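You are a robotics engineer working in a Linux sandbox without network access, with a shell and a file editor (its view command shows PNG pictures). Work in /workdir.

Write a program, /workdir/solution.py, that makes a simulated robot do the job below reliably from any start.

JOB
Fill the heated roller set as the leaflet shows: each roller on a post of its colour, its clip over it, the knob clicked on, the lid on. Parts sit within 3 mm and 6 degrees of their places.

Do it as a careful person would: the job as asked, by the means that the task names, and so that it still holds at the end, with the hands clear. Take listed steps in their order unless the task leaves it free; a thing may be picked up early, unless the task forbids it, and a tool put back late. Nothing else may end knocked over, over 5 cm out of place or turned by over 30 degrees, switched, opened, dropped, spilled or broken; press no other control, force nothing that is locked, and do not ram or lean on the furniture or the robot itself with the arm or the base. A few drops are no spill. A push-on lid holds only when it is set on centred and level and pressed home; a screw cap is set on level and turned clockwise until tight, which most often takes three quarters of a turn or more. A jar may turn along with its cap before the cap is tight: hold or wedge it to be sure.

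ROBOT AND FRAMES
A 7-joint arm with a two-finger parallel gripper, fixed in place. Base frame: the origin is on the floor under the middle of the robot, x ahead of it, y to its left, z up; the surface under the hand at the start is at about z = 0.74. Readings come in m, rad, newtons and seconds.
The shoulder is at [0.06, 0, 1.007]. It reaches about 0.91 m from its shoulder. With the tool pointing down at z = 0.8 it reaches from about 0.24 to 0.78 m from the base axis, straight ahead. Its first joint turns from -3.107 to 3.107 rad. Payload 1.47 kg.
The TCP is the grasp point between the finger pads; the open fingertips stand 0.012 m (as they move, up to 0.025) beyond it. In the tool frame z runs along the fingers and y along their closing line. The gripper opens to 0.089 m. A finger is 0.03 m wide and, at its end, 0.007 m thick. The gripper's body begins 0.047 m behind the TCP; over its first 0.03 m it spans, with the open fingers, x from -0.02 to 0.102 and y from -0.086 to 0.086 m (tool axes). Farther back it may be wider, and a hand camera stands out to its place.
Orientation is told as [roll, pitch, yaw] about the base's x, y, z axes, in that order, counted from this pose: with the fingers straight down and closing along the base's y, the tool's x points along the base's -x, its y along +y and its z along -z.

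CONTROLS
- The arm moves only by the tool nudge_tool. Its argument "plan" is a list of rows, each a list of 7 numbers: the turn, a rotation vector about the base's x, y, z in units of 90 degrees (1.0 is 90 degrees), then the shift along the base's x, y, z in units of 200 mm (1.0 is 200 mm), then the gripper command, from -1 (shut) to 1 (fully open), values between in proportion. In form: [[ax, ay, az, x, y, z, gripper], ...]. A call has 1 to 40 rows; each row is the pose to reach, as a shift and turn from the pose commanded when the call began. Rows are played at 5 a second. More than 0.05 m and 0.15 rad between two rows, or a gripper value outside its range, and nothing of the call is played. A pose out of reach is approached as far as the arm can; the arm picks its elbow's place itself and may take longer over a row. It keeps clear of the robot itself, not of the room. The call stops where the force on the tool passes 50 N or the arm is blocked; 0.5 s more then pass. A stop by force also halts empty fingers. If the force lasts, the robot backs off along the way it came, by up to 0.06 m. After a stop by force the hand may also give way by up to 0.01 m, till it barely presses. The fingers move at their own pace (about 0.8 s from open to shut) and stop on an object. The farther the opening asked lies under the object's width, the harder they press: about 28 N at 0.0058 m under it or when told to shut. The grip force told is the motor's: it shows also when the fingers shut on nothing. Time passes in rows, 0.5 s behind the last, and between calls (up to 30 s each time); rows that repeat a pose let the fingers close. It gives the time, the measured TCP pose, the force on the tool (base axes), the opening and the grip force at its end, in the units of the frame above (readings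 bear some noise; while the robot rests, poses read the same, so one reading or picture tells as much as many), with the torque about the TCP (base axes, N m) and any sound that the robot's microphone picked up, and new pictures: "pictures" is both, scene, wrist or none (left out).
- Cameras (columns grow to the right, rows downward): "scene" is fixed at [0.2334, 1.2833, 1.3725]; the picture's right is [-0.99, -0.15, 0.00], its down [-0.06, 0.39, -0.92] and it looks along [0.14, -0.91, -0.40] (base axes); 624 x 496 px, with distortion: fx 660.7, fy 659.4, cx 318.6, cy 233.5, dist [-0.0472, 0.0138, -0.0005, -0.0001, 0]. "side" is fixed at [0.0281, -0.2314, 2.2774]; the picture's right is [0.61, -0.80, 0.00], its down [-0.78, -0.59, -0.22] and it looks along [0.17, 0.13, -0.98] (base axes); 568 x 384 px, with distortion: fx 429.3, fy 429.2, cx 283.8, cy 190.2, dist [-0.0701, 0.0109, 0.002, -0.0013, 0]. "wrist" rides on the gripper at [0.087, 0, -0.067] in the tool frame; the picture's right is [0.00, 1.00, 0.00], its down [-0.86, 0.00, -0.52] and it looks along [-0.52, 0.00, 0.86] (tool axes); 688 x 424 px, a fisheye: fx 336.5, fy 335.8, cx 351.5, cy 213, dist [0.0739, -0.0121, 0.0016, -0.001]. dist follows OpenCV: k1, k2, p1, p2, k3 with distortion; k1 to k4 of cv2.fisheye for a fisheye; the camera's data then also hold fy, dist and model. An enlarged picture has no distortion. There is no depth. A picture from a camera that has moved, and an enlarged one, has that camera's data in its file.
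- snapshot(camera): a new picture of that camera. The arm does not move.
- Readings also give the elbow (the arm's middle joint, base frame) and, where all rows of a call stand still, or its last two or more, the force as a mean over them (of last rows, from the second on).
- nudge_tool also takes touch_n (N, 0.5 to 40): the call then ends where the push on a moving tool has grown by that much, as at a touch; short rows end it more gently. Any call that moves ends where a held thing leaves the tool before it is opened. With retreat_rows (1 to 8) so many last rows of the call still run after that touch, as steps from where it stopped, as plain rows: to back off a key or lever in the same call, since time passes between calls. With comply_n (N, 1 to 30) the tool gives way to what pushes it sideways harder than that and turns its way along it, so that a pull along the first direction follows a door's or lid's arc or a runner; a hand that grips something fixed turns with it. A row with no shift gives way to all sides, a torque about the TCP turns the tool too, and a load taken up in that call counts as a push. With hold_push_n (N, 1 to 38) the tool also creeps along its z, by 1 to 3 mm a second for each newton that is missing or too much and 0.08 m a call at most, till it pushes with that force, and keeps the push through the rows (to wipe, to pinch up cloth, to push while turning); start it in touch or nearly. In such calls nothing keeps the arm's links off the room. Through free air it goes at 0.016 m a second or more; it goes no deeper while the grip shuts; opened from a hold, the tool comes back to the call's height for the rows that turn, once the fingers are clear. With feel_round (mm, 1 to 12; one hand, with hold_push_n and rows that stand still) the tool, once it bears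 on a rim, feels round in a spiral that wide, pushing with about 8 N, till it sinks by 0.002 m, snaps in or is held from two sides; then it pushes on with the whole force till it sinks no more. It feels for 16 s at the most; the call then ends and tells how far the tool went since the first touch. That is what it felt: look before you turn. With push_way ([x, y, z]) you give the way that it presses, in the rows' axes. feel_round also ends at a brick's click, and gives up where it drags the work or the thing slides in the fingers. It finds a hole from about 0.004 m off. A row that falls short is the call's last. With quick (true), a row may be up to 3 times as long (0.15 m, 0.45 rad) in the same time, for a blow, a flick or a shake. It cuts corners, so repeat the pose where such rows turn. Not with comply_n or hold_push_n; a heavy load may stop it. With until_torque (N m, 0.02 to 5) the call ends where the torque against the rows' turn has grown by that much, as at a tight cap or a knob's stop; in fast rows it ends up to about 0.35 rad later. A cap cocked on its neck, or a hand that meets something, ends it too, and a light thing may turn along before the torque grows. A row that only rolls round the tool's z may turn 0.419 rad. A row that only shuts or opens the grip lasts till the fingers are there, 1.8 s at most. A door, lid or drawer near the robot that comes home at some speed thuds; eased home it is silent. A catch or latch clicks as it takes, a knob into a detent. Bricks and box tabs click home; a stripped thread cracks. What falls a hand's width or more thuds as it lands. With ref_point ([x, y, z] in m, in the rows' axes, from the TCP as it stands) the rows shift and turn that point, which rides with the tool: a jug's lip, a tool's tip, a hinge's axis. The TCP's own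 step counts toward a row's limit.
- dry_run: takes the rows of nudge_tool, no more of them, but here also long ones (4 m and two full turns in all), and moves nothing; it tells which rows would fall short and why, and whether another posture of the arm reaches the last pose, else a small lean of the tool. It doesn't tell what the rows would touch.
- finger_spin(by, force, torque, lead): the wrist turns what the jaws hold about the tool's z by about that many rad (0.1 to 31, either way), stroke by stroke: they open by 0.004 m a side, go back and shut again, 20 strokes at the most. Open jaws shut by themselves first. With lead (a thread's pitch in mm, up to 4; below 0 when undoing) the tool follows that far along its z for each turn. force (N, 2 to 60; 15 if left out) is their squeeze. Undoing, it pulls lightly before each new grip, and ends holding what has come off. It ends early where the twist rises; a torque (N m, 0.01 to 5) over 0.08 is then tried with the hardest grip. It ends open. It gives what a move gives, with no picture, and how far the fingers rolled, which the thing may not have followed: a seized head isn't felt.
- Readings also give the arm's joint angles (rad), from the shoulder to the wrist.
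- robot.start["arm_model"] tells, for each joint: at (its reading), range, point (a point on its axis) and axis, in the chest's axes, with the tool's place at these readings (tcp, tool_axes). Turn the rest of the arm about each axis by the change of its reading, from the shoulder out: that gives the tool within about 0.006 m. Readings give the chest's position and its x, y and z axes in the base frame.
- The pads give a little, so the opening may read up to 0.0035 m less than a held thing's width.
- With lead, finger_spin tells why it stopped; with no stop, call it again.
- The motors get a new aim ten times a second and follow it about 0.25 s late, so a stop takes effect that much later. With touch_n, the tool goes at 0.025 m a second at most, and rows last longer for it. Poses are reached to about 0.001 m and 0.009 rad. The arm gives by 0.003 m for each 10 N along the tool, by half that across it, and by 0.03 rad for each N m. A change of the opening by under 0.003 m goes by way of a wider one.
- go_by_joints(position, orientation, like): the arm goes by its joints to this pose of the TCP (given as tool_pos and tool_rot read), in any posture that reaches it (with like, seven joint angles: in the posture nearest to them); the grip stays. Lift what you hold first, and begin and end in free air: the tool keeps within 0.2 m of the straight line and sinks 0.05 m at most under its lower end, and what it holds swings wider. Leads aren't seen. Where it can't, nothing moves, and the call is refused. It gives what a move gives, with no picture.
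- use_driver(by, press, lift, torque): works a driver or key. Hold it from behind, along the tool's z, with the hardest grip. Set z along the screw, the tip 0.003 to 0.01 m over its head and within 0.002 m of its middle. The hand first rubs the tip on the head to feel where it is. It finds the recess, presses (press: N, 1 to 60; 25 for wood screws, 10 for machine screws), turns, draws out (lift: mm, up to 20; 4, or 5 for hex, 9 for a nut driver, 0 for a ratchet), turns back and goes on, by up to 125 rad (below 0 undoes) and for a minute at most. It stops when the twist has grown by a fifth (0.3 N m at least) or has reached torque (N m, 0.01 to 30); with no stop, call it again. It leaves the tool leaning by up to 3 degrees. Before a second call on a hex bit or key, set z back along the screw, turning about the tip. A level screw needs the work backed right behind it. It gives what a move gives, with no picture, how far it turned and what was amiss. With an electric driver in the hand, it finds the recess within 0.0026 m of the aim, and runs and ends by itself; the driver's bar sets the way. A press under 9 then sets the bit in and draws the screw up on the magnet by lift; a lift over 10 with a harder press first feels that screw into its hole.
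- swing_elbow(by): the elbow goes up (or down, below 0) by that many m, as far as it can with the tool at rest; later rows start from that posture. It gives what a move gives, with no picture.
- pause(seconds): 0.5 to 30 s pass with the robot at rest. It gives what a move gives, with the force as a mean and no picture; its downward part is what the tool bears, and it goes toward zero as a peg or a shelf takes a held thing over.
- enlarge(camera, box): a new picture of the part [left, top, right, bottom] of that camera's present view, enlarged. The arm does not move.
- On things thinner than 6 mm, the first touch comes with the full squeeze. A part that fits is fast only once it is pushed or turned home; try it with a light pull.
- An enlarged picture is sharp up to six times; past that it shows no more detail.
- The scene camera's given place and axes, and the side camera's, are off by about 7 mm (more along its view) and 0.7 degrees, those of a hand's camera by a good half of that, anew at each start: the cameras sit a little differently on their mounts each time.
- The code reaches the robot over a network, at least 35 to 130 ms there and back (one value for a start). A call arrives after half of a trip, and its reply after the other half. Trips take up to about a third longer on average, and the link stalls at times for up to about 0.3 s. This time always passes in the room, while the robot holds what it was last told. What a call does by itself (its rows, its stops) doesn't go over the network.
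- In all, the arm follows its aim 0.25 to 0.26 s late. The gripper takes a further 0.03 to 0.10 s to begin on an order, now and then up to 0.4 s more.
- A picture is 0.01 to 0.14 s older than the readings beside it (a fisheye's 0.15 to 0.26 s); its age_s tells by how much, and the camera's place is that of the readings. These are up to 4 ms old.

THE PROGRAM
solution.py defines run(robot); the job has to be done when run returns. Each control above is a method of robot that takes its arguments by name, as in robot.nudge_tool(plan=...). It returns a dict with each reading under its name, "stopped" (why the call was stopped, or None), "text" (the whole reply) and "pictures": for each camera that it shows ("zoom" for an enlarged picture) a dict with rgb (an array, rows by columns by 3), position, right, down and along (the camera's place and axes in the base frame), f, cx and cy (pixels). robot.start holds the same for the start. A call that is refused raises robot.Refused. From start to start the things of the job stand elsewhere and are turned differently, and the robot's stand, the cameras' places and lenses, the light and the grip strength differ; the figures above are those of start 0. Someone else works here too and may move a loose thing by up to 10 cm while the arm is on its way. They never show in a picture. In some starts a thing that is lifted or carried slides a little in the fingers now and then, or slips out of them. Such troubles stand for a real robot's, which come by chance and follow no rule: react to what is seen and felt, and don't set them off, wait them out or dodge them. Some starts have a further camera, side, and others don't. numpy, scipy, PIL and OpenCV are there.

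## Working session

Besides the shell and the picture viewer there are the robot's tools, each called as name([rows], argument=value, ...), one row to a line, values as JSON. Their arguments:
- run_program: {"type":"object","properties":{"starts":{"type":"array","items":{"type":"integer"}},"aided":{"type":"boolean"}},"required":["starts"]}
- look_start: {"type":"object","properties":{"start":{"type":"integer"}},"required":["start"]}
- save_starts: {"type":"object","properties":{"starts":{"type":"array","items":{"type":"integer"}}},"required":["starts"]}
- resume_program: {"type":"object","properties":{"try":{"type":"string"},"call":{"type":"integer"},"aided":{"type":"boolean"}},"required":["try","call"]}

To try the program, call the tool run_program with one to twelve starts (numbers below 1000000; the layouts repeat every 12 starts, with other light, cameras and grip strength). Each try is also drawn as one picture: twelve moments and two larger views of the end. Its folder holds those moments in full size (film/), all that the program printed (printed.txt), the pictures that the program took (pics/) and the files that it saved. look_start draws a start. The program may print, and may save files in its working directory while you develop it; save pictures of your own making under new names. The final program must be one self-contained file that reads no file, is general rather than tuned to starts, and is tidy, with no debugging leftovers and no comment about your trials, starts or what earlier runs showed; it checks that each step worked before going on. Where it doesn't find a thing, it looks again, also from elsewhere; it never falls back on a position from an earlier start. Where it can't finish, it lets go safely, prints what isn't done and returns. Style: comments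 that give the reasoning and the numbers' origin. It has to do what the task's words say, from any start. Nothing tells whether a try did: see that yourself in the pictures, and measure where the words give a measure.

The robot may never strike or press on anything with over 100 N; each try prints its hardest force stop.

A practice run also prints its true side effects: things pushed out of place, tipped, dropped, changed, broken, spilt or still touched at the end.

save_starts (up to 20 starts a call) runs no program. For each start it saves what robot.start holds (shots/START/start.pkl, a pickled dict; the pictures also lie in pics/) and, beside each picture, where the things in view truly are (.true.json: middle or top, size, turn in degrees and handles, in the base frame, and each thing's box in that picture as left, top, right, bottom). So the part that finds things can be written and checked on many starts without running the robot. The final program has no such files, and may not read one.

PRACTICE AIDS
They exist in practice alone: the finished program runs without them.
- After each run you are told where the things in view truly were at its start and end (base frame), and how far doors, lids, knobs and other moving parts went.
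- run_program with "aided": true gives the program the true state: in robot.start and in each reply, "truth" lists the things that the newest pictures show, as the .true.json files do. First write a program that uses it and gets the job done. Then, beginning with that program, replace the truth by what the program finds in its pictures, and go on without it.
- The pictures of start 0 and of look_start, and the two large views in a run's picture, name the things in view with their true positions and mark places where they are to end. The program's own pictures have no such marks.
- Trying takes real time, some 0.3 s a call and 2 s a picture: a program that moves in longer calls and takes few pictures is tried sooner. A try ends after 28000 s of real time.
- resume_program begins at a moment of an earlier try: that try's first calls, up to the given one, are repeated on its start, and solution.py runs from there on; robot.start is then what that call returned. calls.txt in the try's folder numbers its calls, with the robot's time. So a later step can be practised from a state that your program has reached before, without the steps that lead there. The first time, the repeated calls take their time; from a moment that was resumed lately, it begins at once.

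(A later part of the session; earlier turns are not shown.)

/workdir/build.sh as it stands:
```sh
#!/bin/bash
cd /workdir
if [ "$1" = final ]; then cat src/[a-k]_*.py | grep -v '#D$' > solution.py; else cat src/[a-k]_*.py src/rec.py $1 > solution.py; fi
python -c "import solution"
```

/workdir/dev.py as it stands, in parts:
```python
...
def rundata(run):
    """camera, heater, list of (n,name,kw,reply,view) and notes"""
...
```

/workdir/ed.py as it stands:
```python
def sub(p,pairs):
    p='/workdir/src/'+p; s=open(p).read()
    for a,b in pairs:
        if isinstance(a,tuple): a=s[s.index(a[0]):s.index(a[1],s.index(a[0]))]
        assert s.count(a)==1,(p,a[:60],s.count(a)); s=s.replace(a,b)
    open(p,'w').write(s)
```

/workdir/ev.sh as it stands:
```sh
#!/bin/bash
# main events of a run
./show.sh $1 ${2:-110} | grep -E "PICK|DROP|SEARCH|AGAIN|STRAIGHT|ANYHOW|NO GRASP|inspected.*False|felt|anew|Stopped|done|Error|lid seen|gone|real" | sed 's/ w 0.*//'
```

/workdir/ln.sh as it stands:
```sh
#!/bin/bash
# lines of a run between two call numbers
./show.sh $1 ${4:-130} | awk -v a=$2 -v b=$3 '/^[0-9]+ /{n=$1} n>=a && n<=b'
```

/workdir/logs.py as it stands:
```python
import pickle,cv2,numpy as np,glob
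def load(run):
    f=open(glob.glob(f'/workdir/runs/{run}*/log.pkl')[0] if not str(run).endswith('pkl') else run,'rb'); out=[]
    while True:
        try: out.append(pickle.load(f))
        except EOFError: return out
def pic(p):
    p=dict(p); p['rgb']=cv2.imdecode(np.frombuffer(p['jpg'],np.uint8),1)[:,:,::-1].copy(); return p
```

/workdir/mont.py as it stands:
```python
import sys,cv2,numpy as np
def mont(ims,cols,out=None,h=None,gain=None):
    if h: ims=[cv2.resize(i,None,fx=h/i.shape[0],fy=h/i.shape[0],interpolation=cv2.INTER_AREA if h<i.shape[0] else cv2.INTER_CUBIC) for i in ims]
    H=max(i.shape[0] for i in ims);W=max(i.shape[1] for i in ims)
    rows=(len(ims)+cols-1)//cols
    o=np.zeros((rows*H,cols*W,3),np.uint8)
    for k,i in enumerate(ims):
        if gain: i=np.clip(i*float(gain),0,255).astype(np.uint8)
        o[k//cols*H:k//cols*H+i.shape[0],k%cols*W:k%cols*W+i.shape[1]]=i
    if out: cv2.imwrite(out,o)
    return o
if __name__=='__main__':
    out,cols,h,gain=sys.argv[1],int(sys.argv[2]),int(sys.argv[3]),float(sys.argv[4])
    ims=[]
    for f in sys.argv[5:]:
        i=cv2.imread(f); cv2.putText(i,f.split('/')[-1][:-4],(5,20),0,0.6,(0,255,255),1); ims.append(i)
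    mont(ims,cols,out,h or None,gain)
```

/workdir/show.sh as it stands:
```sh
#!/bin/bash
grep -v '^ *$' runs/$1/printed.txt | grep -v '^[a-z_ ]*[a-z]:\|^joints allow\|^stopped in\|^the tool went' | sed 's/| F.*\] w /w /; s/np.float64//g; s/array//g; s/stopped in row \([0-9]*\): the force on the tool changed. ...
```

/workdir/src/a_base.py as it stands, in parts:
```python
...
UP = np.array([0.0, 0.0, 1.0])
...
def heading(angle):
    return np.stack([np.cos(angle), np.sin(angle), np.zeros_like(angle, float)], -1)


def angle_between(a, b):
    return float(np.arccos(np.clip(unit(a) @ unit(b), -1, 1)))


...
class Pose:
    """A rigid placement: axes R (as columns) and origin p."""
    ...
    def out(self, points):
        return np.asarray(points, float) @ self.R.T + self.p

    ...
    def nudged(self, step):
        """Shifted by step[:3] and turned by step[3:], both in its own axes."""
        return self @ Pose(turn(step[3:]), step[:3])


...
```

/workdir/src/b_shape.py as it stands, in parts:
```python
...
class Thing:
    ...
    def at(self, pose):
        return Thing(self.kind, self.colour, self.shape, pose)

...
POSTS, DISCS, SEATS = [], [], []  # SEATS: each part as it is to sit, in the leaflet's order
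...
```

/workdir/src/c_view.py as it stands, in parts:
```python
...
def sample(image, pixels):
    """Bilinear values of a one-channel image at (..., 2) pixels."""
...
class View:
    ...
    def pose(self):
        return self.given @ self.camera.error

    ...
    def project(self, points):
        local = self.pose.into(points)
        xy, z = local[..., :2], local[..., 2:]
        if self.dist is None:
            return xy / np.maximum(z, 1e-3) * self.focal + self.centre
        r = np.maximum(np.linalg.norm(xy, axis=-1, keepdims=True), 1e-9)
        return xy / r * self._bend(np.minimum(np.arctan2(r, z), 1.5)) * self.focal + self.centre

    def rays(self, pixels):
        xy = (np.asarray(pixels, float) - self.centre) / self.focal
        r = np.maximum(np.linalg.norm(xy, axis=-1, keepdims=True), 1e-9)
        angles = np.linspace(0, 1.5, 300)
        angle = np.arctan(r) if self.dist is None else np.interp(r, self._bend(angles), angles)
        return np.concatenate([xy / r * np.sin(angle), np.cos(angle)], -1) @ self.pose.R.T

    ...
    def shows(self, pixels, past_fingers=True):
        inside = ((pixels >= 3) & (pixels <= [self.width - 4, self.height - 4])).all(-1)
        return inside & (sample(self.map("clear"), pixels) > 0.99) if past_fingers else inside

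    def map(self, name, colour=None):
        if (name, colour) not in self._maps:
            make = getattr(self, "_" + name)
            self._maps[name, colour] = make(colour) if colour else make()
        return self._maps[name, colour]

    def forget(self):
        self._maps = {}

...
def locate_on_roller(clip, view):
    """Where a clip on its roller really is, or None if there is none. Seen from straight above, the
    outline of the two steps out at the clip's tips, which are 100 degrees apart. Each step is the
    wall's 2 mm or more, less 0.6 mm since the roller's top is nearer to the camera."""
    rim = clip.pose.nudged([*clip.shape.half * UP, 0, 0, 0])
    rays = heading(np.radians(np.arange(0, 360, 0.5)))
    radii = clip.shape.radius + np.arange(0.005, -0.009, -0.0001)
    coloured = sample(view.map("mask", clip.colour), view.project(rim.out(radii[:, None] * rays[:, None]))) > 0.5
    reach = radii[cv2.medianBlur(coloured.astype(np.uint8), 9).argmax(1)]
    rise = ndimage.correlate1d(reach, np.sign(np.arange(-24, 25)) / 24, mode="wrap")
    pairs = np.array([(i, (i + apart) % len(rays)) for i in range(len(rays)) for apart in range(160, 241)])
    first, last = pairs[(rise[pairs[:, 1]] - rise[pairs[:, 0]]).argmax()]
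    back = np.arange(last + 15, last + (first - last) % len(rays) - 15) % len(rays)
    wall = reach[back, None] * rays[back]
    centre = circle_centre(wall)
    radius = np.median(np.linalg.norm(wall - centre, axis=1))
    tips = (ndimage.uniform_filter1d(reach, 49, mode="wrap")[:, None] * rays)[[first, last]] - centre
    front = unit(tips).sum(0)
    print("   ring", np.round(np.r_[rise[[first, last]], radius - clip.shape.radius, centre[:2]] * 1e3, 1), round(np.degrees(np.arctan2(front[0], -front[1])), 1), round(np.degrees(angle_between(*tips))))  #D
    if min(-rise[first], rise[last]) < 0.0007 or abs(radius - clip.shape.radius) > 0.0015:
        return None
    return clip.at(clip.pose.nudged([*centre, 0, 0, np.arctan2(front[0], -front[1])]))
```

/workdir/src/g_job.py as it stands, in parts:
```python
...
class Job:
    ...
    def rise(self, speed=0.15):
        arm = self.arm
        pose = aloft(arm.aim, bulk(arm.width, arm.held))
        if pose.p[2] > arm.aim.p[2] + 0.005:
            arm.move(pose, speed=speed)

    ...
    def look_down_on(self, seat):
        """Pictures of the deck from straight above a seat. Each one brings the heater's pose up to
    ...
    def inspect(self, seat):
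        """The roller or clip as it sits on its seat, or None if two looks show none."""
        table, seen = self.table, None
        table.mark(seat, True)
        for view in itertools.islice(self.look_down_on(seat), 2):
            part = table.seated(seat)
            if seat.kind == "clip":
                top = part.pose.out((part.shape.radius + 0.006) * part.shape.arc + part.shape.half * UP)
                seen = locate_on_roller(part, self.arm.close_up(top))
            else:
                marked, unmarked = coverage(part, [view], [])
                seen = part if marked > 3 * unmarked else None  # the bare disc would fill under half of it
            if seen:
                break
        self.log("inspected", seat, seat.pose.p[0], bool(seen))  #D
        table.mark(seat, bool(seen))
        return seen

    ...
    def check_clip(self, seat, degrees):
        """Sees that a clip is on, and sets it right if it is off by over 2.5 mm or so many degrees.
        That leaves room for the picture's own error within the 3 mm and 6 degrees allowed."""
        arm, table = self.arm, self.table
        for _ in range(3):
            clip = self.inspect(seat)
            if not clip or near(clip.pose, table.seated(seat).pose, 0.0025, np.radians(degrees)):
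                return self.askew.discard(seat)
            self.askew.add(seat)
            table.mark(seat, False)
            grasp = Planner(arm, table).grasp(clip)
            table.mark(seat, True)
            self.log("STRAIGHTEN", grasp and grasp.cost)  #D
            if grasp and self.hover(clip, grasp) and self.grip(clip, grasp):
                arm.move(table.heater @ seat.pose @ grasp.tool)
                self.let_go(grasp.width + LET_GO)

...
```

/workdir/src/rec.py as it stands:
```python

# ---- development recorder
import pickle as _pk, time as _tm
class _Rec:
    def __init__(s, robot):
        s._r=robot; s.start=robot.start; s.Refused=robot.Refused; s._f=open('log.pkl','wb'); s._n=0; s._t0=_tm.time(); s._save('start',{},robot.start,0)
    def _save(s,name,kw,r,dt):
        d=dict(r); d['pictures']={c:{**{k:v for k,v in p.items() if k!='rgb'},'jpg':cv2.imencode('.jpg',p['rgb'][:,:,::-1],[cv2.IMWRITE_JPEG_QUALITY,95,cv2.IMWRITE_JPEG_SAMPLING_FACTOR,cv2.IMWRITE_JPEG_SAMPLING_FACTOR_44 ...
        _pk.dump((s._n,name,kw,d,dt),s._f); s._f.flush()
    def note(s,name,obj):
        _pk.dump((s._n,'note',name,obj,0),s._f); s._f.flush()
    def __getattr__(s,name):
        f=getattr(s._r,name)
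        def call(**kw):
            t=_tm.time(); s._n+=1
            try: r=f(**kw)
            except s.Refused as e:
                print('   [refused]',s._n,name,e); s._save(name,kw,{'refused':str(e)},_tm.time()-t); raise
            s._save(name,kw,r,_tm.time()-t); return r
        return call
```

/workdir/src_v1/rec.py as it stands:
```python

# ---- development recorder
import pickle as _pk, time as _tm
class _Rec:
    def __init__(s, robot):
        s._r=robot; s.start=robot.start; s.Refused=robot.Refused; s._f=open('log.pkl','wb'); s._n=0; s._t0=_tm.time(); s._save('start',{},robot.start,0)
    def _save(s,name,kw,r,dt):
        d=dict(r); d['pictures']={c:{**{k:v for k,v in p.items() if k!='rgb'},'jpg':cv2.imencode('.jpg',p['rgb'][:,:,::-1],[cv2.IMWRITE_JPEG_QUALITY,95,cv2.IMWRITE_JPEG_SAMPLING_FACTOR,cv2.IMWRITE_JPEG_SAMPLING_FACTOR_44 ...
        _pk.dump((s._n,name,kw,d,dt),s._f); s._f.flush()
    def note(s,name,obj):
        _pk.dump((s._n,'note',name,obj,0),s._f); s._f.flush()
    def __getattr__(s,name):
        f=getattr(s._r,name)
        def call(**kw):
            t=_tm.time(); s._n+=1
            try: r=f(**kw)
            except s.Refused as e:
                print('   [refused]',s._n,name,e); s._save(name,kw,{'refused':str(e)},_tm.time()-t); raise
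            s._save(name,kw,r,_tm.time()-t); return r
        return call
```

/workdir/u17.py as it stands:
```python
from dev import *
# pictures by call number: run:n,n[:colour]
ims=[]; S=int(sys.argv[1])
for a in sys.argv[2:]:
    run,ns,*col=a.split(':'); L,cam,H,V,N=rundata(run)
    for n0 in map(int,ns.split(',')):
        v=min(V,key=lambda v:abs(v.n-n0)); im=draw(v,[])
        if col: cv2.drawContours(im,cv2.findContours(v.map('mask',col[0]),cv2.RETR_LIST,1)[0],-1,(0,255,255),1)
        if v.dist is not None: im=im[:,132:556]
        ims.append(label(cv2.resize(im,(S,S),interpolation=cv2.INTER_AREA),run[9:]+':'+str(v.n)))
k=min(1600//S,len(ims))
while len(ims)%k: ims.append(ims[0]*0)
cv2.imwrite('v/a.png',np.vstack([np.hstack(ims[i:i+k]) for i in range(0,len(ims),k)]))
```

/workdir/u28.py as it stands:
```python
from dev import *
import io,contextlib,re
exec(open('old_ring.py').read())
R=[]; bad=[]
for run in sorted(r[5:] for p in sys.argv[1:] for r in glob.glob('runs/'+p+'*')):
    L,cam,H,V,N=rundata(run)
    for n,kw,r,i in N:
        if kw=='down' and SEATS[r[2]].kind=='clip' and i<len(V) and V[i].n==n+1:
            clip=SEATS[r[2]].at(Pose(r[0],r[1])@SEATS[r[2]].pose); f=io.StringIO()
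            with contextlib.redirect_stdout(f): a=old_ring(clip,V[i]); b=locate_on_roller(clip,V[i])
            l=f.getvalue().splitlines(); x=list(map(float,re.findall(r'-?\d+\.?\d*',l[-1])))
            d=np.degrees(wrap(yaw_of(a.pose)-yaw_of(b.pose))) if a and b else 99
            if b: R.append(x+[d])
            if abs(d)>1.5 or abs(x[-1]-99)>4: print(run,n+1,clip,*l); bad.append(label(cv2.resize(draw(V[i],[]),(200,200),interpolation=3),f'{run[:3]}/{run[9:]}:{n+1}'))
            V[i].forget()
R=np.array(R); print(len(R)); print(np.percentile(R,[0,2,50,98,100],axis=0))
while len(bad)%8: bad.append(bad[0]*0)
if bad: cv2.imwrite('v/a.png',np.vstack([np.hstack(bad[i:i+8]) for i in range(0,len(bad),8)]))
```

resume_program(try="018_start12", call=500)

```text
start 12: the program ran to its end; ended at 932 s after 77 calls; force stops 0; side effects: none; picture: runs/025_start12/film.png
truly, at the start (base frame, m): roller heater middle [0.393, -0.057, 0.79], turned 65.0 degrees; small heated roller middle [0.314, 0.38, 0.779], turned -59.0 degrees; small roller clip middle [0.251, -0.304, 0.768], turned 120.0 degrees; small heated roller middle [0.413, 0.221, 0.779], turned -169.0 degrees; small roller clip middle [0.368, -0.4, 0.776], turned -20.0 degrees; small heated roller middle [0.306, 0.184, 0.779], turned 97.0 degrees; small roller clip middle [0.647, -0.186, 0.752], turned -30.0 degrees; medium heated roller middle [0.71, 0.309, 0.771], turned -179.0 degrees; medium roller clip middle [0.447, -0.399, 0.776], turned -48.0 degrees; medium heated roller middle [0.274, 0.079, 0.754], turned -35.0 degrees; medium roller clip middle [0.457, -0.594, 0.768], turned -84.0 degrees; medium heated roller middle [0.482, 0.237, 0.779], turned 17.0 degrees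; medium roller clip middle [0.346, -0.53, 0.768], turned -176.0 degrees; large heated roller middle [0.613, 0.28, 0.779], turned 70.0 degrees; large roller clip middle [0.458, 0.475, 0.768], turned -28.0 degrees; large heated roller middle [0.541, 0.451, 0.757], turned 179.0 degrees
truly, at the end (base frame, m): roller heater middle [0.393, -0.057, 0.79], turned 65.0 degrees; small heated roller middle [0.393, -0.123, 0.819], turned 156.0 degrees; small roller clip middle [0.391, -0.122, 0.816], turned 64.0 degrees; small heated roller middle [0.419, -0.069, 0.819], turned 160.0 degrees; small roller clip middle [0.417, -0.068, 0.816], turned 66.0 degrees; small heated roller middle [0.443, -0.014, 0.819], turned 85.0 degrees; small roller clip middle [0.44, -0.013, 0.816], turned -115.0 degrees; medium heated roller middle [0.402, 0.004, 0.819], turned -129.0 degrees; medium roller clip middle [0.374, -0.047, 0.816], turned 65.0 degrees; medium heated roller middle [0.352, -0.105, 0.819], turned 76.0 degrees; medium roller clip middle [0.4, 0.005, 0.816], turned 66.0 degrees; medium heated roller middle [0.377, -0.049, 0.819], turned 14.0 degrees; medium roller clip middle [0.349, -0.104, 0.816], turned 65.0 degrees; large heated roller middle [0.356, 0.025, 0.819], turned 15.0 degrees; large roller clip middle [0.303, -0.082, 0.816], turned 65.0 degrees; large heated roller middle [0.306, -0.084, 0.819], turned 30.0 degrees
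```

```bash
cd /workdir; ./show.sh 025_start12 120 | grep -v "heater \[\|ring\|inspected.*True\|via" | head -80
```

```text
0 766.2 PICK knob [ 0.286 -0.577  0.748] tilt 180 hand 60 cost 13.4 0.046 w 0.0888 
6 779.4 look [1.4 0.8 2.4] [ 0. -0. -0.] 0.9 w 0.0459 
7 781.2 down [ 0.5 -0.   0. ] w 0.0459 
8 782.8 shut [ 0.5  0.1 -0.1] 0.03 w 0.03 
9 784.5 landing ((11.33), None, ([ 0.343, -0.387,  0.763])) w 0.03 
14 790.6 in hand [-0.6  0.2  1. ] [-0.3  0.4 -0.5] 0.98 w 0.03 
15 797.1 lowered [ 0.3  2.3 -0. ]  w 0.03 TOUCH
17 800.4 PICK knob [ 0.344 -0.385  0.763] tilt 90 hand 30 cost 3.84 0.046 w 0.0455 
24 813.1 look [-3.8  2.4 -0.4] [-2.5  1.5 -0.6] 0.95 w 0.0457 
25 815.5 down [-0.3  1.3 -1. ] w 0.0461 
26 816.7 shut [-0.4  1.2 -1.1] 0.03 w 0.0301 
27 818.2 landing ((2.08), (0.055), ([ 0.488, -0.04 ,  0.789])) w 0.0301 
33 824.2 in hand [ 0.4  0.1 -0.3] [-0.1 -0.2 -0.2] 0.93 w 0.0301 
34 829.3 lowered [0.2 1.1 8. ]  w 0.0301 TOUCH
35 846.4 felt [3.1 1.4 6.8]  w 0.0301 
36 847.8 landing ((2.04), (0.055), ([ 0.488, -0.04 ,  0.789])) w 0.0301 
40 850.0 in hand [ 1.2  0.1 -0.9] [-0.1 -0.5 -0.2] 0.9 w 0.0301 
41 855.0 lowered [-1.4 -1.   7.6]  w 0.0297 TOUCH
42 872.4 felt [ 2.1 -2.9  6. ]  w 0.0297 
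43 873.7 landing ((11.3), None, ([ 0.343, -0.387,  0.763])) w 0.0297 
48 879.7 in hand [ 0.6 -0.1  0.4] [0.1 0.3 0.3] 0.98 w 0.0297 
49 886.2 lowered [-2.7 -0.5 -0.4]  w 0.0297 TOUCH
51 889.3 PICK knob [ 0.341 -0.388  0.763] tilt 90 hand 30 cost 3.84 0.046 w 0.0458 
58 901.7 look [ 0.9  5.2 -0.1] [-4.3  2.6 -0.7] 0.94 w 0.0458 
58 901.7 PICK knob [ 0.342 -0.383  0.762] tilt 85 hand 25 cost 3.6 0.046 w 0.0458 
64 911.3 look [ 0.3  0.  -0.2] [-0.2  0.1 -0.1] 0.93 w 0.0458 
65 913.5 down [ 0.5  0.6 -0.2] w 0.0458 
66 915.0 shut [ 0.5  0.6 -0.2] 0.03 w 0.0302 
67 916.5 landing ((3.27), (0.055), ([ 0.488, -0.04 ,  0.789])) w 0.0302 
73 922.8 in hand [-0.   0.1 -1. ] [-0.  -0.6 -0. ] 0.95 w 0.0302 
74 928.1 lowered [ 0.   0.1 -0.7] snap w 0.0302 TOUCH
left []
```

```bash
cd /workdir && ./build.sh
```

```text
(no output)
```

run_program(starts=[24,25,26,27,28,29])

```text
start 24: the program ran to its end; ended at 892 s after 564 calls; force stops 0; side effects: none; picture: runs/026_start24/film.png
truly, at the start (base frame, m): roller heater middle [0.393, -0.057, 0.79], turned 65.0 degrees; small heated roller middle [0.314, 0.38, 0.779], turned -59.0 degrees; small roller clip middle [0.251, -0.304, 0.768], turned 120.0 degrees; small heated roller middle [0.413, 0.221, 0.779], turned -169.0 degrees; small roller clip middle [0.368, -0.4, 0.776], turned -19.0 degrees; small heated roller middle [0.306, 0.184, 0.779], turned 97.0 degrees; small roller clip middle [0.647, -0.186, 0.752], turned -30.0 degrees; medium heated roller middle [0.71, 0.309, 0.771], turned -179.0 degrees; medium roller clip middle [0.447, -0.399, 0.776], turned -48.0 degrees; medium heated roller middle [0.274, 0.079, 0.754], turned -35.0 degrees; medium roller clip middle [0.458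, -0.594, 0.768], turned -84.0 degrees; medium heated roller middle [0.482, 0.237, 0.779], turned 17.0 degrees; medium roller clip middle [0.347, -0.53, 0.768], turned -176.0 degrees; large heated roller middle [0.613, 0.28, 0.779], turned 70.0 degrees; large roller clip middle [0.458, 0.475, 0.768], turned -28.0 degrees; large heated roller middle [0.541, 0.451, 0.757], turned 179.0 degrees
truly, at the end (base frame, m): roller heater middle [0.393, -0.057, 0.79], turned 65.0 degrees; small heated roller middle [0.393, -0.123, 0.819], turned 159.0 degrees; small roller clip middle [0.39, -0.122, 0.816], turned 65.0 degrees; small heated roller middle [0.418, -0.069, 0.819], turned 160.0 degrees; small roller clip middle [0.416, -0.067, 0.816], turned 65.0 degrees; small heated roller middle [0.444, -0.014, 0.819], turned 88.0 degrees; small roller clip middle [0.442, -0.013, 0.816], turned -114.0 degrees; medium heated roller middle [0.402, 0.004, 0.819], turned -127.0 degrees; medium roller clip middle [0.376, -0.048, 0.816], turned 65.0 degrees; medium heated roller middle [0.353, -0.104, 0.819], turned 75.0 degrees; medium roller clip middle [0.4, 0.004, 0.816], turned 65.0 degrees; medium heated roller middle [0.378, -0.05, 0.819], turned 18.0 degrees; medium roller clip middle [0.351, -0.103, 0.816], turned 65.0 degrees; large heated roller middle [0.356, 0.026, 0.819], turned 115.0 degrees; large roller clip middle [0.305, -0.082, 0.816], turned 66.0 degrees; large heated roller middle [0.307, -0.083, 0.819], turned 141.0 degrees

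start 25: the program ran to its end; ended at 967 s after 635 calls; force stops 0; side effects: none; picture: runs/026_start25/film.png
truly, at the start (base frame, m): roller heater middle [0.432, 0.305, 0.79], turned -38.0 degrees; small heated roller middle [0.106, 0.636, 0.771], turned 128.0 degrees; small roller clip middle [0.615, 0.002, 0.776], turned 124.0 degrees; small heated roller middle [0.11, 0.454, 0.779], turned 24.0 degrees; small roller clip middle [0.549, 0.218, 0.752], turned 49.0 degrees; small heated roller middle [0.075, 0.39, 0.771], turned -108.0 degrees; small roller clip middle [0.457, -0.01, 0.768], turned 142.0 degrees; medium heated roller middle [0.229, 0.494, 0.779], turned 129.0 degrees; medium roller clip middle [0.808, -0.029, 0.755], turned -153.0 degrees; medium heated roller middle [-0.022, 0.559, 0.771], turned 84.0 degrees; medium roller clip middle [0.396, 0.078, 0.768], turned 142.0 degrees; medium heated roller middle [0.096, 0.694, 0.771], turned -66.0 degrees; medium roller clip middle [0.686, -0.139, 0.755], turned -83.0 degrees; large heated roller middle [0.345, 0.553, 0.779], turned 42.0 degrees; large roller clip middle [0.227, 0.26, 0.757], turned -132.0 degrees; large heated roller middle [0.244, 0.648, 0.779], turned 174.0 degrees
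truly, at the end (base frame, m): roller heater middle [0.432, 0.305, 0.79], turned -38.0 degrees; small heated roller middle [0.462, 0.245, 0.819], turned 36.0 degrees; small roller clip middle [0.368, 0.321, 0.816], turned -39.0 degrees; small heated roller middle [0.415, 0.282, 0.819], turned -8.0 degrees; small roller clip middle [0.463, 0.246, 0.816], turned 141.0 degrees; small heated roller middle [0.368, 0.32, 0.819], turned -174.0 degrees; small roller clip middle [0.416, 0.284, 0.816], turned -39.0 degrees; medium heated roller middle [0.443, 0.317, 0.819], turned 82.0 degrees; medium roller clip middle [0.397, 0.357, 0.816], turned 142.0 degrees; medium heated roller middle [0.396, 0.355, 0.819], turned 14.0 degrees; medium roller clip middle [0.444, 0.319, 0.816], turned -38.0 degrees; medium heated roller middle [0.49, 0.28, 0.819], turned -132.0 degrees; medium roller clip middle [0.493, 0.283, 0.816], turned 141.0 degrees; large heated roller middle [0.474, 0.358, 0.819], turned 35.0 degrees; large roller clip middle [0.43, 0.397, 0.816], turned 141.0 degrees; large heated roller middle [0.521, 0.32, 0.819], turned 142.0 degrees

start 26: the program ran to its end; ended at 1027 s after 662 calls; force stops 0; side effects: none; picture: runs/026_start26/film.png
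truly, at the start (base frame, m): roller heater middle [0.493, -0.049, 0.79], turned -91.0 degrees; small heated roller middle [0.282, 0.228, 0.771], turned -74.0 degrees; small roller clip middle [0.268, -0.335, 0.768], turned -25.0 degrees; small heated roller middle [0.265, 0.016, 0.771], turned 20.0 degrees; small roller clip middle [0.33, -0.444, 0.776], turned -152.0 degrees; small heated roller middle [0.488, 0.445, 0.771], turned -153.0 degrees; small roller clip middle [0.485, -0.56, 0.752], turned 173.0 degrees; medium heated roller middle [0.665, 0.303, 0.754], turned -86.0 degrees; medium roller clip middle [0.303, -0.095, 0.768], turned 56.0 degrees; medium heated roller middle [0.668, 0.235, 0.771], turned -40.0 degrees; medium roller clip middle [0.273, -0.428, 0.768], turned 89.0 degrees; medium heated roller middle [0.587, 0.08, 0.772], turned 141.0 degrees; medium roller clip middle [0.572, -0.233, 0.776], turned -113.0 degrees; large heated roller middle [0.721, 0.309, 0.771], turned 12.0 degrees; large roller clip middle [0.422, 0.084, 0.772], turned 154.0 degrees; large heated roller middle [0.305, 0.445, 0.771], turned -93.0 degrees
truly, at the end (base frame, m): roller heater middle [0.493, -0.05, 0.79], turned -91.0 degrees; small heated roller middle [0.465, -0.05, 0.819], turned -80.0 degrees; small roller clip middle [0.465, -0.11, 0.816], turned -91.0 degrees; small heated roller middle [0.463, -0.109, 0.819], turned -109.0 degrees; small roller clip middle [0.468, -0.05, 0.816], turned -91.0 degrees; small heated roller middle [0.466, 0.01, 0.819], turned 127.0 degrees; small roller clip middle [0.468, 0.009, 0.816], turned 87.0 degrees; medium heated roller middle [0.509, -0.11, 0.819], turned 9.0 degrees; medium roller clip middle [0.513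, 0.008, 0.816], turned 89.0 degrees; medium heated roller middle [0.51, -0.051, 0.819], turned -121.0 degrees; medium roller clip middle [0.513, -0.051, 0.816], turned -91.0 degrees; medium heated roller middle [0.511, 0.01, 0.819], turned -139.0 degrees; medium roller clip middle [0.512, -0.112, 0.816], turned -92.0 degrees; large heated roller middle [0.559, -0.111, 0.819], turned -77.0 degrees; large roller clip middle [0.566, 0.008, 0.816], turned -91.0 degrees; large heated roller middle [0.562, 0.009, 0.819], turned -112.0 degrees

start 27: the program ran to its end; ended at 980 s after 656 calls; force stops 0; side effects: none; picture: runs/026_start27/film.png
truly, at the start (base frame, m): roller heater middle [0.523, 0.347, 0.79], turned 36.0 degrees; small heated roller middle [0.285, 0.644, 0.779], turned -136.0 degrees; small roller clip middle [0.368, 0.215, 0.768], turned -64.0 degrees; small heated roller middle [0.284, 0.259, 0.771], turned -40.0 degrees; small roller clip middle [0.729, -0.075, 0.776], turned -163.0 degrees; small heated roller middle [0.179, 0.757, 0.771], turned 121.0 degrees; small roller clip middle [0.787, -0.085, 0.752], turned -144.0 degrees; medium heated roller middle [0.187, 0.424, 0.779], turned 41.0 degrees; medium roller clip middle [0.622, 0.026, 0.776], turned 149.0 degrees; medium heated roller middle [0.369, 0.706, 0.754], turned -46.0 degrees; medium roller clip middle [0.309, 0.307, 0.768], turned 88.0 degrees; medium heated roller middle [0.033, 0.619, 0.771], turned 175.0 degrees; medium roller clip middle [0.492, 0.158, 0.768], turned 162.0 degrees; large heated roller middle [0.307, 0.414, 0.779], turned 47.0 degrees; large roller clip middle [0.414, 0.629, 0.768], turned -163.0 degrees; large heated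 roller middle [0.132, 0.532, 0.779], turned 175.0 degrees
truly, at the end (base frame, m): roller heater middle [0.522, 0.347, 0.79], turned 37.0 degrees; small heated roller middle [0.587, 0.36, 0.819], turned 178.0 degrees; small roller clip middle [0.539, 0.326, 0.816], turned 37.0 degrees; small heated roller middle [0.539, 0.324, 0.819], turned -97.0 degrees; small roller clip middle [0.49, 0.29, 0.816], turned 36.0 degrees; small heated roller middle [0.491, 0.288, 0.819], turned 131.0 degrees; small roller clip middle [0.586, 0.363, 0.816], turned 37.0 degrees; medium heated roller middle [0.512, 0.361, 0.819], turned -12.0 degrees; medium roller clip middle [0.463, 0.327, 0.816], turned 37.0 degrees; medium heated roller middle [0.56, 0.396, 0.819], turned -157.0 degrees; medium roller clip middle [0.512, 0.363, 0.816], turned 36.0 degrees; medium heated roller middle [0.464, 0.325, 0.819], turned 143.0 degrees; medium roller clip middle [0.558, 0.397, 0.816], turned 36.0 degrees; large heated roller middle [0.482, 0.401, 0.819], turned 19.0 degrees; large roller clip middle [0.528, 0.439, 0.816], turned 37.0 degrees; large heated roller middle [0.434, 0.365, 0.819], turned 105.0 degrees

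start 28: the program ran to its end; ended at 905 s after 592 calls; force stops 0; side effects: none; picture: runs/026_start28/film.png
truly, at the start (base frame, m): roller heater middle [0.521, 0.313, 0.79], turned 42.0 degrees; small heated roller middle [0.389, 0.216, 0.771], turned 132.0 degrees; small roller clip middle [0.91, -0.062, 0.768], turned -117.0 degrees; small heated roller middle [0.211, 0.659, 0.771], turned -110.0 degrees; small roller clip middle [0.827, -0.148, 0.768], turned -63.0 degrees; small heated roller middle [0.267, 0.37, 0.779], turned 164.0 degrees; small roller clip middle [0.619, 0.152, 0.776], turned 150.0 degrees; medium heated roller middle [0.107, 0.583, 0.771], turned 72.0 degrees; medium roller clip middle [0.717, 0.175, 0.776], turned -103.0 degrees; medium heated roller middle [0.548, 0.508, 0.771], turned -145.0 degrees; medium roller clip middle [0.477, 0.143, 0.768], turned 62.0 degrees; medium heated roller middle [0.196, 0.598, 0.779], turned -146.0 degrees; medium roller clip middle [0.67, 0.108, 0.776], turned -164.0 degrees; large heated roller middle [0.276, 0.523, 0.779], turned -72.0 degrees; large roller clip middle [0.476, 0.675, 0.768], turned -106.0 degrees; large heated roller middle [0.368, 0.643, 0.779], turned -78.0 degrees
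truly, at the end (base frame, m): roller heater middle [0.521, 0.313, 0.79], turned 42.0 degrees; small heated roller middle [0.54, 0.292, 0.819], turned 115.0 degrees; small roller clip middle [0.494, 0.253, 0.816], turned 41.0 degrees; small heated roller middle [0.585, 0.332, 0.819], turned -127.0 degrees; small roller clip middle [0.584, 0.334, 0.816], turned 42.0 degrees; small heated roller middle [0.495, 0.252, 0.819], turned 116.0 degrees; small roller clip middle [0.539, 0.294, 0.816], turned 42.0 degrees; medium heated roller middle [0.554, 0.366, 0.819], turned 27.0 degrees; medium roller clip middle [0.553, 0.368, 0.816], turned 42.0 degrees; medium heated roller middle [0.465, 0.286, 0.819], turned -109.0 degrees; medium roller clip middle [0.464, 0.288, 0.816], turned 42.0 degrees; medium heated roller middle [0.51, 0.326, 0.819], turned 174.0 degrees; medium roller clip middle [0.509, 0.328, 0.816], turned 42.0 degrees; large heated roller middle [0.521, 0.403, 0.819], turned -119.0 degrees; large roller clip middle [0.474, 0.366, 0.816], turned 42.0 degrees; large heated roller middle [0.431, 0.323, 0.819], turned -168.0 degrees

start 29: the program ran to its end; ended at 817 s after 544 calls; force stops 0; side effects: none; picture: runs/026_start29/film.png
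truly, at the start (base frame, m): roller heater middle [0.411, 0.283, 0.79], turned -131.0 degrees; small heated roller middle [0.16, 0.517, 0.779], turned 35.0 degrees; small roller clip middle [0.663, -0.105, 0.776], turned 15.0 degrees; small heated roller middle [0.003, 0.465, 0.771], turned -130.0 degrees; small roller clip middle [0.535, 0.214, 0.752], turned 25.0 degrees; small heated roller middle [0.281, 0.622, 0.779], turned -169.0 degrees; small roller clip middle [0.577, 0.019, 0.776], turned 48.0 degrees; medium heated roller middle [0.078, 0.53, 0.779], turned -3.0 degrees; medium roller clip middle [0.699, -0.177, 0.768], turned -98.0 degrees; medium heated roller middle [0.242, 0.377, 0.779], turned -134.0 degrees; medium roller clip middle [0.661, 0.247, 0.776], turned 22.0 degrees; medium heated roller middle [0.159, 0.396, 0.779], turned -33.0 degrees; medium roller clip middle [0.611, 0.09, 0.776], turned 21.0 degrees; large heated roller middle [0.069, 0.388, 0.757], turned -39.0 degrees; large roller clip middle [0.207, 0.767, 0.768], turned 144.0 degrees; large heated roller middle [0.228, 0.496, 0.779], turned 179.0 degrees
truly, at the end (base frame, m): roller heater middle [0.411, 0.283, 0.79], turned -131.0 degrees; small heated roller middle [0.39, 0.302, 0.819], turned 31.0 degrees; small roller clip middle [0.352, 0.255, 0.816], turned -130.0 degrees; small heated roller middle [0.429, 0.347, 0.819], turned -139.0 degrees; small roller clip middle [0.431, 0.346, 0.816], turned 49.0 degrees; small heated roller middle [0.35, 0.256, 0.819], turned 167.0 degrees; small roller clip middle [0.393, 0.3, 0.816], turned -131.0 degrees; medium heated roller middle [0.385, 0.227, 0.819], turned -57.0 degrees; medium roller clip middle [0.427, 0.272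, 0.816], turned -131.0 degrees; medium heated roller middle [0.424, 0.273, 0.819], turned -174.0 degrees; medium roller clip middle [0.466, 0.315, 0.816], turned -131.0 degrees; medium heated roller middle [0.463, 0.318, 0.819], turned -62.0 degrees; medium roller clip middle [0.387, 0.226, 0.816], turned -131.0 degrees; large heated roller middle [0.423, 0.193, 0.819], turned -56.0 degrees; large roller clip middle [0.426, 0.191, 0.816], turned -130.0 degrees; large heated roller middle [0.462, 0.239, 0.819], turned 157.0 degrees
```

```bash
cd /workdir && cat > sum.sh <<'E'
#!/bin/bash
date
for r in runs/$1_*; do r=${r#runs/}; echo "== $r picks $(grep -c PICK runs/$r/printed.txt) warn $(grep -c Warning runs/$r/printed.txt) lid $(./show.sh $r | grep lowered | tail -1 | cut -d[ -f2 | cut -d] -f1)"; ./ev.sh $r 70 | grep -v "PICK\|^real\|felt.*snap" | head -${2:-25}; done
E
chmod +x sum.sh; ./sum.sh 026
```

```text
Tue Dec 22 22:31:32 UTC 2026
== 026_start24 picks 20 warn 0 lid  0.2 -0.2  0.8
All done.
== 026_start25 picks 24 warn 0 lid  0.9 -0.   0.5
212 346.9 DROPPED [-0.025  0.558  0.946] 
213 348.1 SEARCH [-0.0247  0.5583  0.9462]
378 621.8 DROPPED [0.369 0.319 0.948] thud
387 632.4 inspected pink roller -0.06 False
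394 644.0 inspected pink roller 0.06 False
394 644.0 SEARCH [0.3691 0.3189 0.9481]
All done.
== 026_start26 picks 26 warn 0 lid 0.7 0.3 0.1
61 109.6   anew 0.46 0.47 [-0.1 -0.5 -3.9]
122 213.0   anew 0.54 0.54 [ 0.5 -0.5 -1.5]
164 279.4   anew 0.36 0.4 [ 0.3 -1.3 -1.1]
274 466.1 DROPPED [ 0.399 -0.108  0.954] thud
275 467.4 SEARCH [ 0.3986 -0.1081  0.9536]
320 540.0   anew 0.52 0.95 [-0.1  0.1 -0.1]
595 954.1 inspected pink clip 0.0 False
All done.
== 026_start27 picks 24 warn 0 lid 0.7 0.7 0.6
141 231.1   anew 0.0 0.0 [-24.7  -7.2  -0.1]
141 231.1 SEARCH [0.23879619 0.45621008 0.77745977]
436 696.6 SEARCH [ 0.78911109 -0.08433164  0.75493447]
All done.
== 026_start28 picks 23 warn 0 lid  0.1  0.4 -0.2
104 171.3   anew 0.0 0.0 [-34.6 -23.8   9.1]
104 171.3 SEARCH [0.36874092 0.64296815 0.77881783]
164 261.5   anew 0.41 0.41 [ 1.  -0.1 -0.1]
173 282.9 felt [-0.8 -0.5  1.1] 
186 302.4   anew 0.32 0.32 [ 0.6 -0.3  0.6]
207 337.5   anew 0.46 0.47 [2.4 1.2 1.1]
213 346.3   anew 0.49 0.5 [-0.1 -0.1 -0. ]
All done.
== 026_start29 picks 20 warn 0 lid 0.3 0.6 0.7
167 270.6   anew 0.24 0.25 [ 0.8  0.6 -0.2]
All done.
```

```bash
cd /workdir && export OMP_NUM_THREADS=1 OPENBLAS_NUM_THREADS=1; ./ln.sh 026_start26 575 606 100; echo; ./ln.sh 026_start27 425 452 100;  python u17.py 300 026_start26:591,595,599:pink 026_start27:434 026_start29:167
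```

```text
575 935.9 inspected teal clip -0.06 True w 0.0884 
   heater [0.51 0.13] 0.2 0.97
   ring [-2.   3.1  0.4  1.1  0.5] 0.3 99
579 939.0 inspected teal clip 0.0 True w 0.0884 
   heater [ 0.28 -0.16] -0.0 0.97
   ring [-1.7  3.6  0.4  1.3  0.5] -0.3 100
583 942.1 inspected teal clip 0.06 True w 0.0884 
   heater [-0.66 -0.2 ] -0.4 1.0
   ring [-1.7  3.4  0.3  1.7  0.6] -2.1 98
587 945.4 inspected pink clip -0.06 True w 0.0884 
   heater [ 0.24 -0.06] 0.2 0.99
   ring [-4.9  0.2  0.4  1.3  1. ] -26.4 108
   heater [0.23 0.15] 0.3 0.98
   ring [-5.3  0.1  0.4  1.1  1. ] -29.2 104
595 954.1 inspected pink clip 0.0 False w 0.0884 
   heater [-0.12 -0.08] -0.0 0.87
   ring [-2.   3.7  0.4  1.3  0.1] 0.1 99
599 957.8 inspected pink clip 0.06 True w 0.0884 
   heater [0.   0.13] -0.4 0.98
   ring [-5.9  0.1  0.5  1.1  1. ] -28.0 103
   heater [ 0.19 -0.04] 0.1 0.98
   ring [-1.7  3.4  0.4  1.3  1.1] 0.5 98

427 680.4 inspected pink clip -0.06 True w 0.0888 
427 680.4 PICK pink clip [ 0.789 -0.084  0.755] tilt 90 hand 15 cost 11.96 0.046 w 0.0888 
433 691.8 look [-0.4 -1.1  0.3] [ 0.3 -0.3  0.1] 0.89 w 0.0452 
434 694.0 down [-0.3 -0.5 -0.2] w 0.0452 
435 695.4 shut [-0.3 -0.6 -0. ] 0.0296 w 0.0019 
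436 696.6 SEARCH [ 0.78911109 -0.08433164  0.75493447] w 0.0462 
   saw pink clip [ 0.8073 -0.0712  0.7553] 89 0.96 1
450 711.7 PICK pink clip [ 0.807 -0.071  0.755] tilt 89 hand 30 cost 10.28 0.072 w 0.0888 
```

View /workdir/v/a.png

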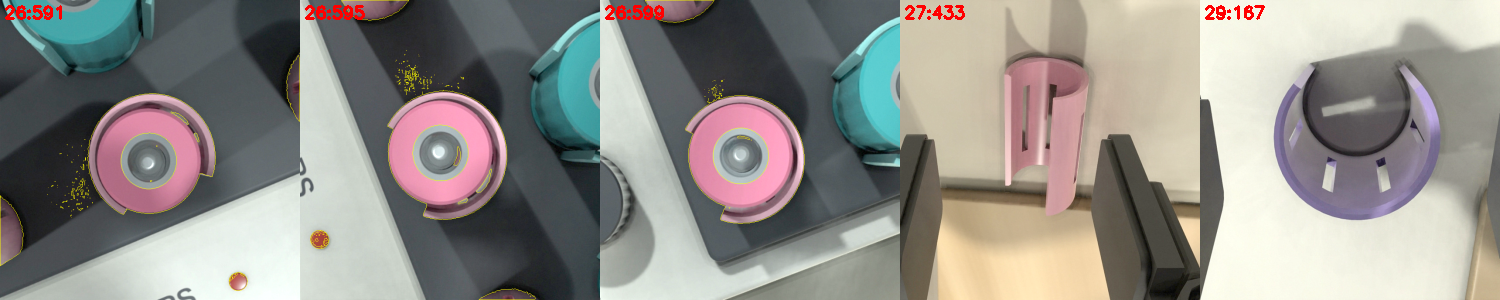

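```bash
cd /workdir && export OMP_NUM_THREADS=1 OPENBLAS_NUM_THREADS=1; python - <<'E'
from ed import sub
sub('c_view.py',[
('''    coloured = sample(view.map("mask", clip.colour), view.project(rim.out(radii[:, None] * rays[:, None]))) > 0.5
''','''    pixels = view.project(rim.out(radii[:, None] * rays[:, None]))
    grey = sample(view.map("grey"), pixels)
    lit = grey > 0.35 * np.median(grey[:, -25])  # against the roller's top; deep shadows take on any colour
    coloured = lit & (sample(view.map("mask", clip.colour), pixels) > 0.5)
'''),
('(rise[pairs[:, 1]] - rise[pairs[:, 0]]).argmax()','(np.maximum(rise[pairs[:, 1]], 0) * -rise[pairs[:, 0]]).argmax()'),
])
E
sed -i 's/if abs(d)>1.5 or abs(x\[-1\]-99)>4/if not b or abs(x[-1]-99)>3/' u28.py; (python u28.py 017 018 023 > /tmp/o1 &  python u28.py 024 026 013_start0 013_start2 013_start6 013_start10 > /tmp/o2; wait); cat /tmp/o1 /tmp/o2
```

```text
018_start14 139 purple clip    ring 0.72 [-0.2 -0.3] [-0.8  0.3] 0.8 99    ring [-2.6  1.6  0.2 -0.8  0.3] 8.9 117
348
[[  -4.      0.9     0.1    -1.8    -1.6  -175.6    97.   -110.31]
 [  -3.6     1.5     0.2    -1.5    -1.4    -2.11   97.     -1.76]
 [  -2.5     2.5     0.3    -0.1     0.1     0.1    99.     -0.26]
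 [  -1.59    3.71    0.3     1.41    2.5     2.21  101.      0.64]
 [  -0.8     3.9     0.3     1.7     3.     69.6   117.    171.67]]
024_start12 84 purple clip    ring 0.71 [-0.3  0.7] [0.  1.7] -0.2 100    ring [-1.8  2.2  0.2  0.   1.8] -3.6 108
297
[[ -4.     0.9    0.2   -1.9   -1.7  -59.1   98.    -1.2 ]
 [ -3.8    1.6    0.2   -1.61  -1.2   -2.1   98.    -0.8 ]
 [ -2.5    2.8    0.3    0.2    0.1    0.    99.    -0.28]
 [ -1.5    3.7    0.3    1.71   2.3    1.5  101.     0.76]
 [ -1.4    3.7    0.3    3.7    2.6   14.2  108.    59.76]]
```

```bash
cd /workdir && export OMP_NUM_THREADS=1 OPENBLAS_NUM_THREADS=1; cat > u30.py <<'E'
from dev import *
# brightness of wall vs. of spurious colour, relative to the roller's top
import io,contextlib
W=[];S=[]
for run in sorted(r[5:] for p in sys.argv[1:] for r in glob.glob('runs/'+p+'*')):
    L,cam,H,V,N=rundata(run)
    for n,kw,r,i in N:
        if kw=='down' and SEATS[r[2]].kind=='clip' and i<len(V) and V[i].n==n+1:
            clip=SEATS[r[2]].at(Pose(r[0],r[1])@SEATS[r[2]].pose); v=V[i]
            with contextlib.redirect_stdout(io.StringIO()): b=locate_on_roller(clip,v)
            rim=b.pose.nudged([*clip.shape.half*UP,0,0,0]); rays=heading(np.radians(np.arange(-30,210,1.)))
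            f=lambda m,d:sample(m,v.project(rim.out((clip.shape.radius+d)*rays)))
            g=v.map('grey'); top=np.median(f(g,-0.0065)); W.append(ndimage.median_filter(f(g,-0.0007),9).min()/top)
            m=ndimage.median_filter(f(v.map('mask',clip.colour),0.003),9)>.5
            if m.sum()>3: S.append((run,n,str(clip),int(m.sum()),round(float(np.median(f(g,0.003)[m])/top),2),round(float(top))))
            v.forget()
print(np.sort(W)[:12]); print(*S,sep='\n')
E
python u30.py 018 024 > /tmp/o1 & python u30.py 017 026 > /tmp/o2; wait; cat /tmp/o1 /tmp/o2 | head -40
```

```text
[0.17 0.19 0.19 0.2  0.21 0.21 0.22 0.23 0.23 0.26 0.27 0.27]
('018_start22', 577, 'pink clip', 8, 0.14, 74)
[0.16 0.22 0.23 0.23 0.23 0.23 0.25 0.25 0.25 0.26 0.26 0.26]
('026_start27', 404, 'pink clip', 34, 0.15, 102)
('026_start27', 487, 'pink clip', 4, 0.13, 105)
('026_start27', 519, 'pink clip', 28, 0.15, 104)
('026_start27', 569, 'pink clip', 7, 0.14, 81)
('026_start27', 573, 'pink clip', 30, 0.15, 100)
('026_start27', 628, 'pink clip', 10, 0.14, 76)
('026_start27', 632, 'pink clip', 28, 0.13, 89)
('026_start28', 457, 'pink clip', 20, 0.12, 76)
('026_start28', 516, 'pink clip', 22, 0.13, 68)
```

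```bash
cd /workdir && export OMP_NUM_THREADS=1 OPENBLAS_NUM_THREADS=1; python - <<'E'
from ed import sub
sub('c_view.py',[
('''    lit = grey > 0.35 * np.median(grey[:, -25])  # against the roller's top; deep shadows take on any colour
''','''    lit = grey > 0.17 * np.median(grey[:, -25])  # the deck mirrors colours, at up to 0.15 of the roller's brightness
'''),
('''    if min(-rise[first], rise[last]) < 0.0007 or abs(radius - clip.shape.radius) > 0.0015:
''','''    if (min(-rise[first], rise[last]) < 0.0007 or abs(radius - clip.shape.radius) > 0.0015
            or abs(angle_between(*tips) - 2 * clip.shape.gap) > 0.11):
'''),
('or None if there is none. Seen from straight above, the','or None if none shows. Seen from straight above, the'),
])
sub('g_job.py',[
('or None if two looks show none.','or None if looks from several sides show none.'),
('itertools.islice(self.look_down_on(seat), 2)','itertools.islice(self.look_down_on(seat), 3 if seat.kind == "clip" else 2)'),
])
E
ls runs/026_start26/pics | sed -n '200,203p'; ls runs/026_start26/pics | wc -l
cat > u31.py <<'E'
from dev import *
import io,contextlib,re,os
R=[]
for run in sorted(r[5:] for p in sys.argv[1:] for r in glob.glob('runs/'+p+'*')):
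    L,cam,H,V,N=rundata(run); F=sorted(glob.glob(f'runs/{run}/pics/*zoom*.png')); Z=[v for v in V if v.dist is None]
    for n,kw,r,i in N:
        if kw=='down' and SEATS[r[2]].kind=='clip' and i<len(V) and V[i].n==n+1:
            if len(F)==len(Z): V[i].rgb=cv2.imread(F[Z.index(V[i])])[:,:,::-1].copy()
            clip=SEATS[r[2]].at(Pose(r[0],r[1])@SEATS[r[2]].pose); f=io.StringIO()
            with contextlib.redirect_stdout(f): b=locate_on_roller(clip,V[i])
            l=f.getvalue().splitlines(); x=list(map(float,re.findall(r'-?\d+\.?\d*',l[-1]))); R.append(x)
            if not b or abs(x[-1]-99)>3: print(run,n+1,clip,bool(b),*l)
            V[i].forget()
    print(len(F)==len(Z),end=' ')
print(len(R)); print(np.percentile(R,[0,50,100],axis=0))
E
python u31.py 018 024 > /tmp/o1 & python u31.py 017 026 > /tmp/o2; wait; cat /tmp/o1 /tmp/o2
```

```text
488_zoom.png
489_zoom.json
489_zoom.png
494_zoom.json
358
True True True True True True True 179
[[ -3.9   1.4   0.2  -1.7  -1.3 -59.2  97. ]
 [ -2.5   2.4   0.3  -0.1   0.3   0.1  99. ]
 [ -1.6   3.8   0.4   1.6   2.9  14.2 101. ]]
True True True True True True True True True True True True 348
[[ -3.9   1.5   0.1  -1.7  -1.7 -14.5  96. ]
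 [ -2.4   3.    0.3   0.3  -0.1   0.   99. ]
 [ -1.2   3.9   0.4   1.9   2.5   2.1 100. ]]
```

```bash
cd /workdir && python - <<'E'
import re,glob,numpy as np
R=[]
for f in glob.glob('runs/026_*/printed.txt'):
    l=[list(map(float,re.findall(r'-?\d+\.?\d*',x))) for x in open(f) if x.startswith('   ring')]
    R+=[x for x in l[-9:] if abs(x[-1]-99)<3]
R=np.array(R); print(np.sort(np.hypot(R[:,3],R[:,4])).round(1)[-15:], np.sort(abs(R[:,5]))[-8:])
E
sed -i 's/off by over 2.5 mm or so/off by over 2.3 mm or so/; s/table.seated(seat).pose, 0.0025,/table.seated(seat).pose, 0.0023,/' src/g_job.py; ./build.sh
```

```text
[1.4 1.5 1.6 1.6 1.7 1.7 1.7 1.7 1.7 1.7 1.8 1.8 1.9 1.9 1.9] [0.6 0.8 1.  1.  1.1 1.3 1.8 2.1]
```

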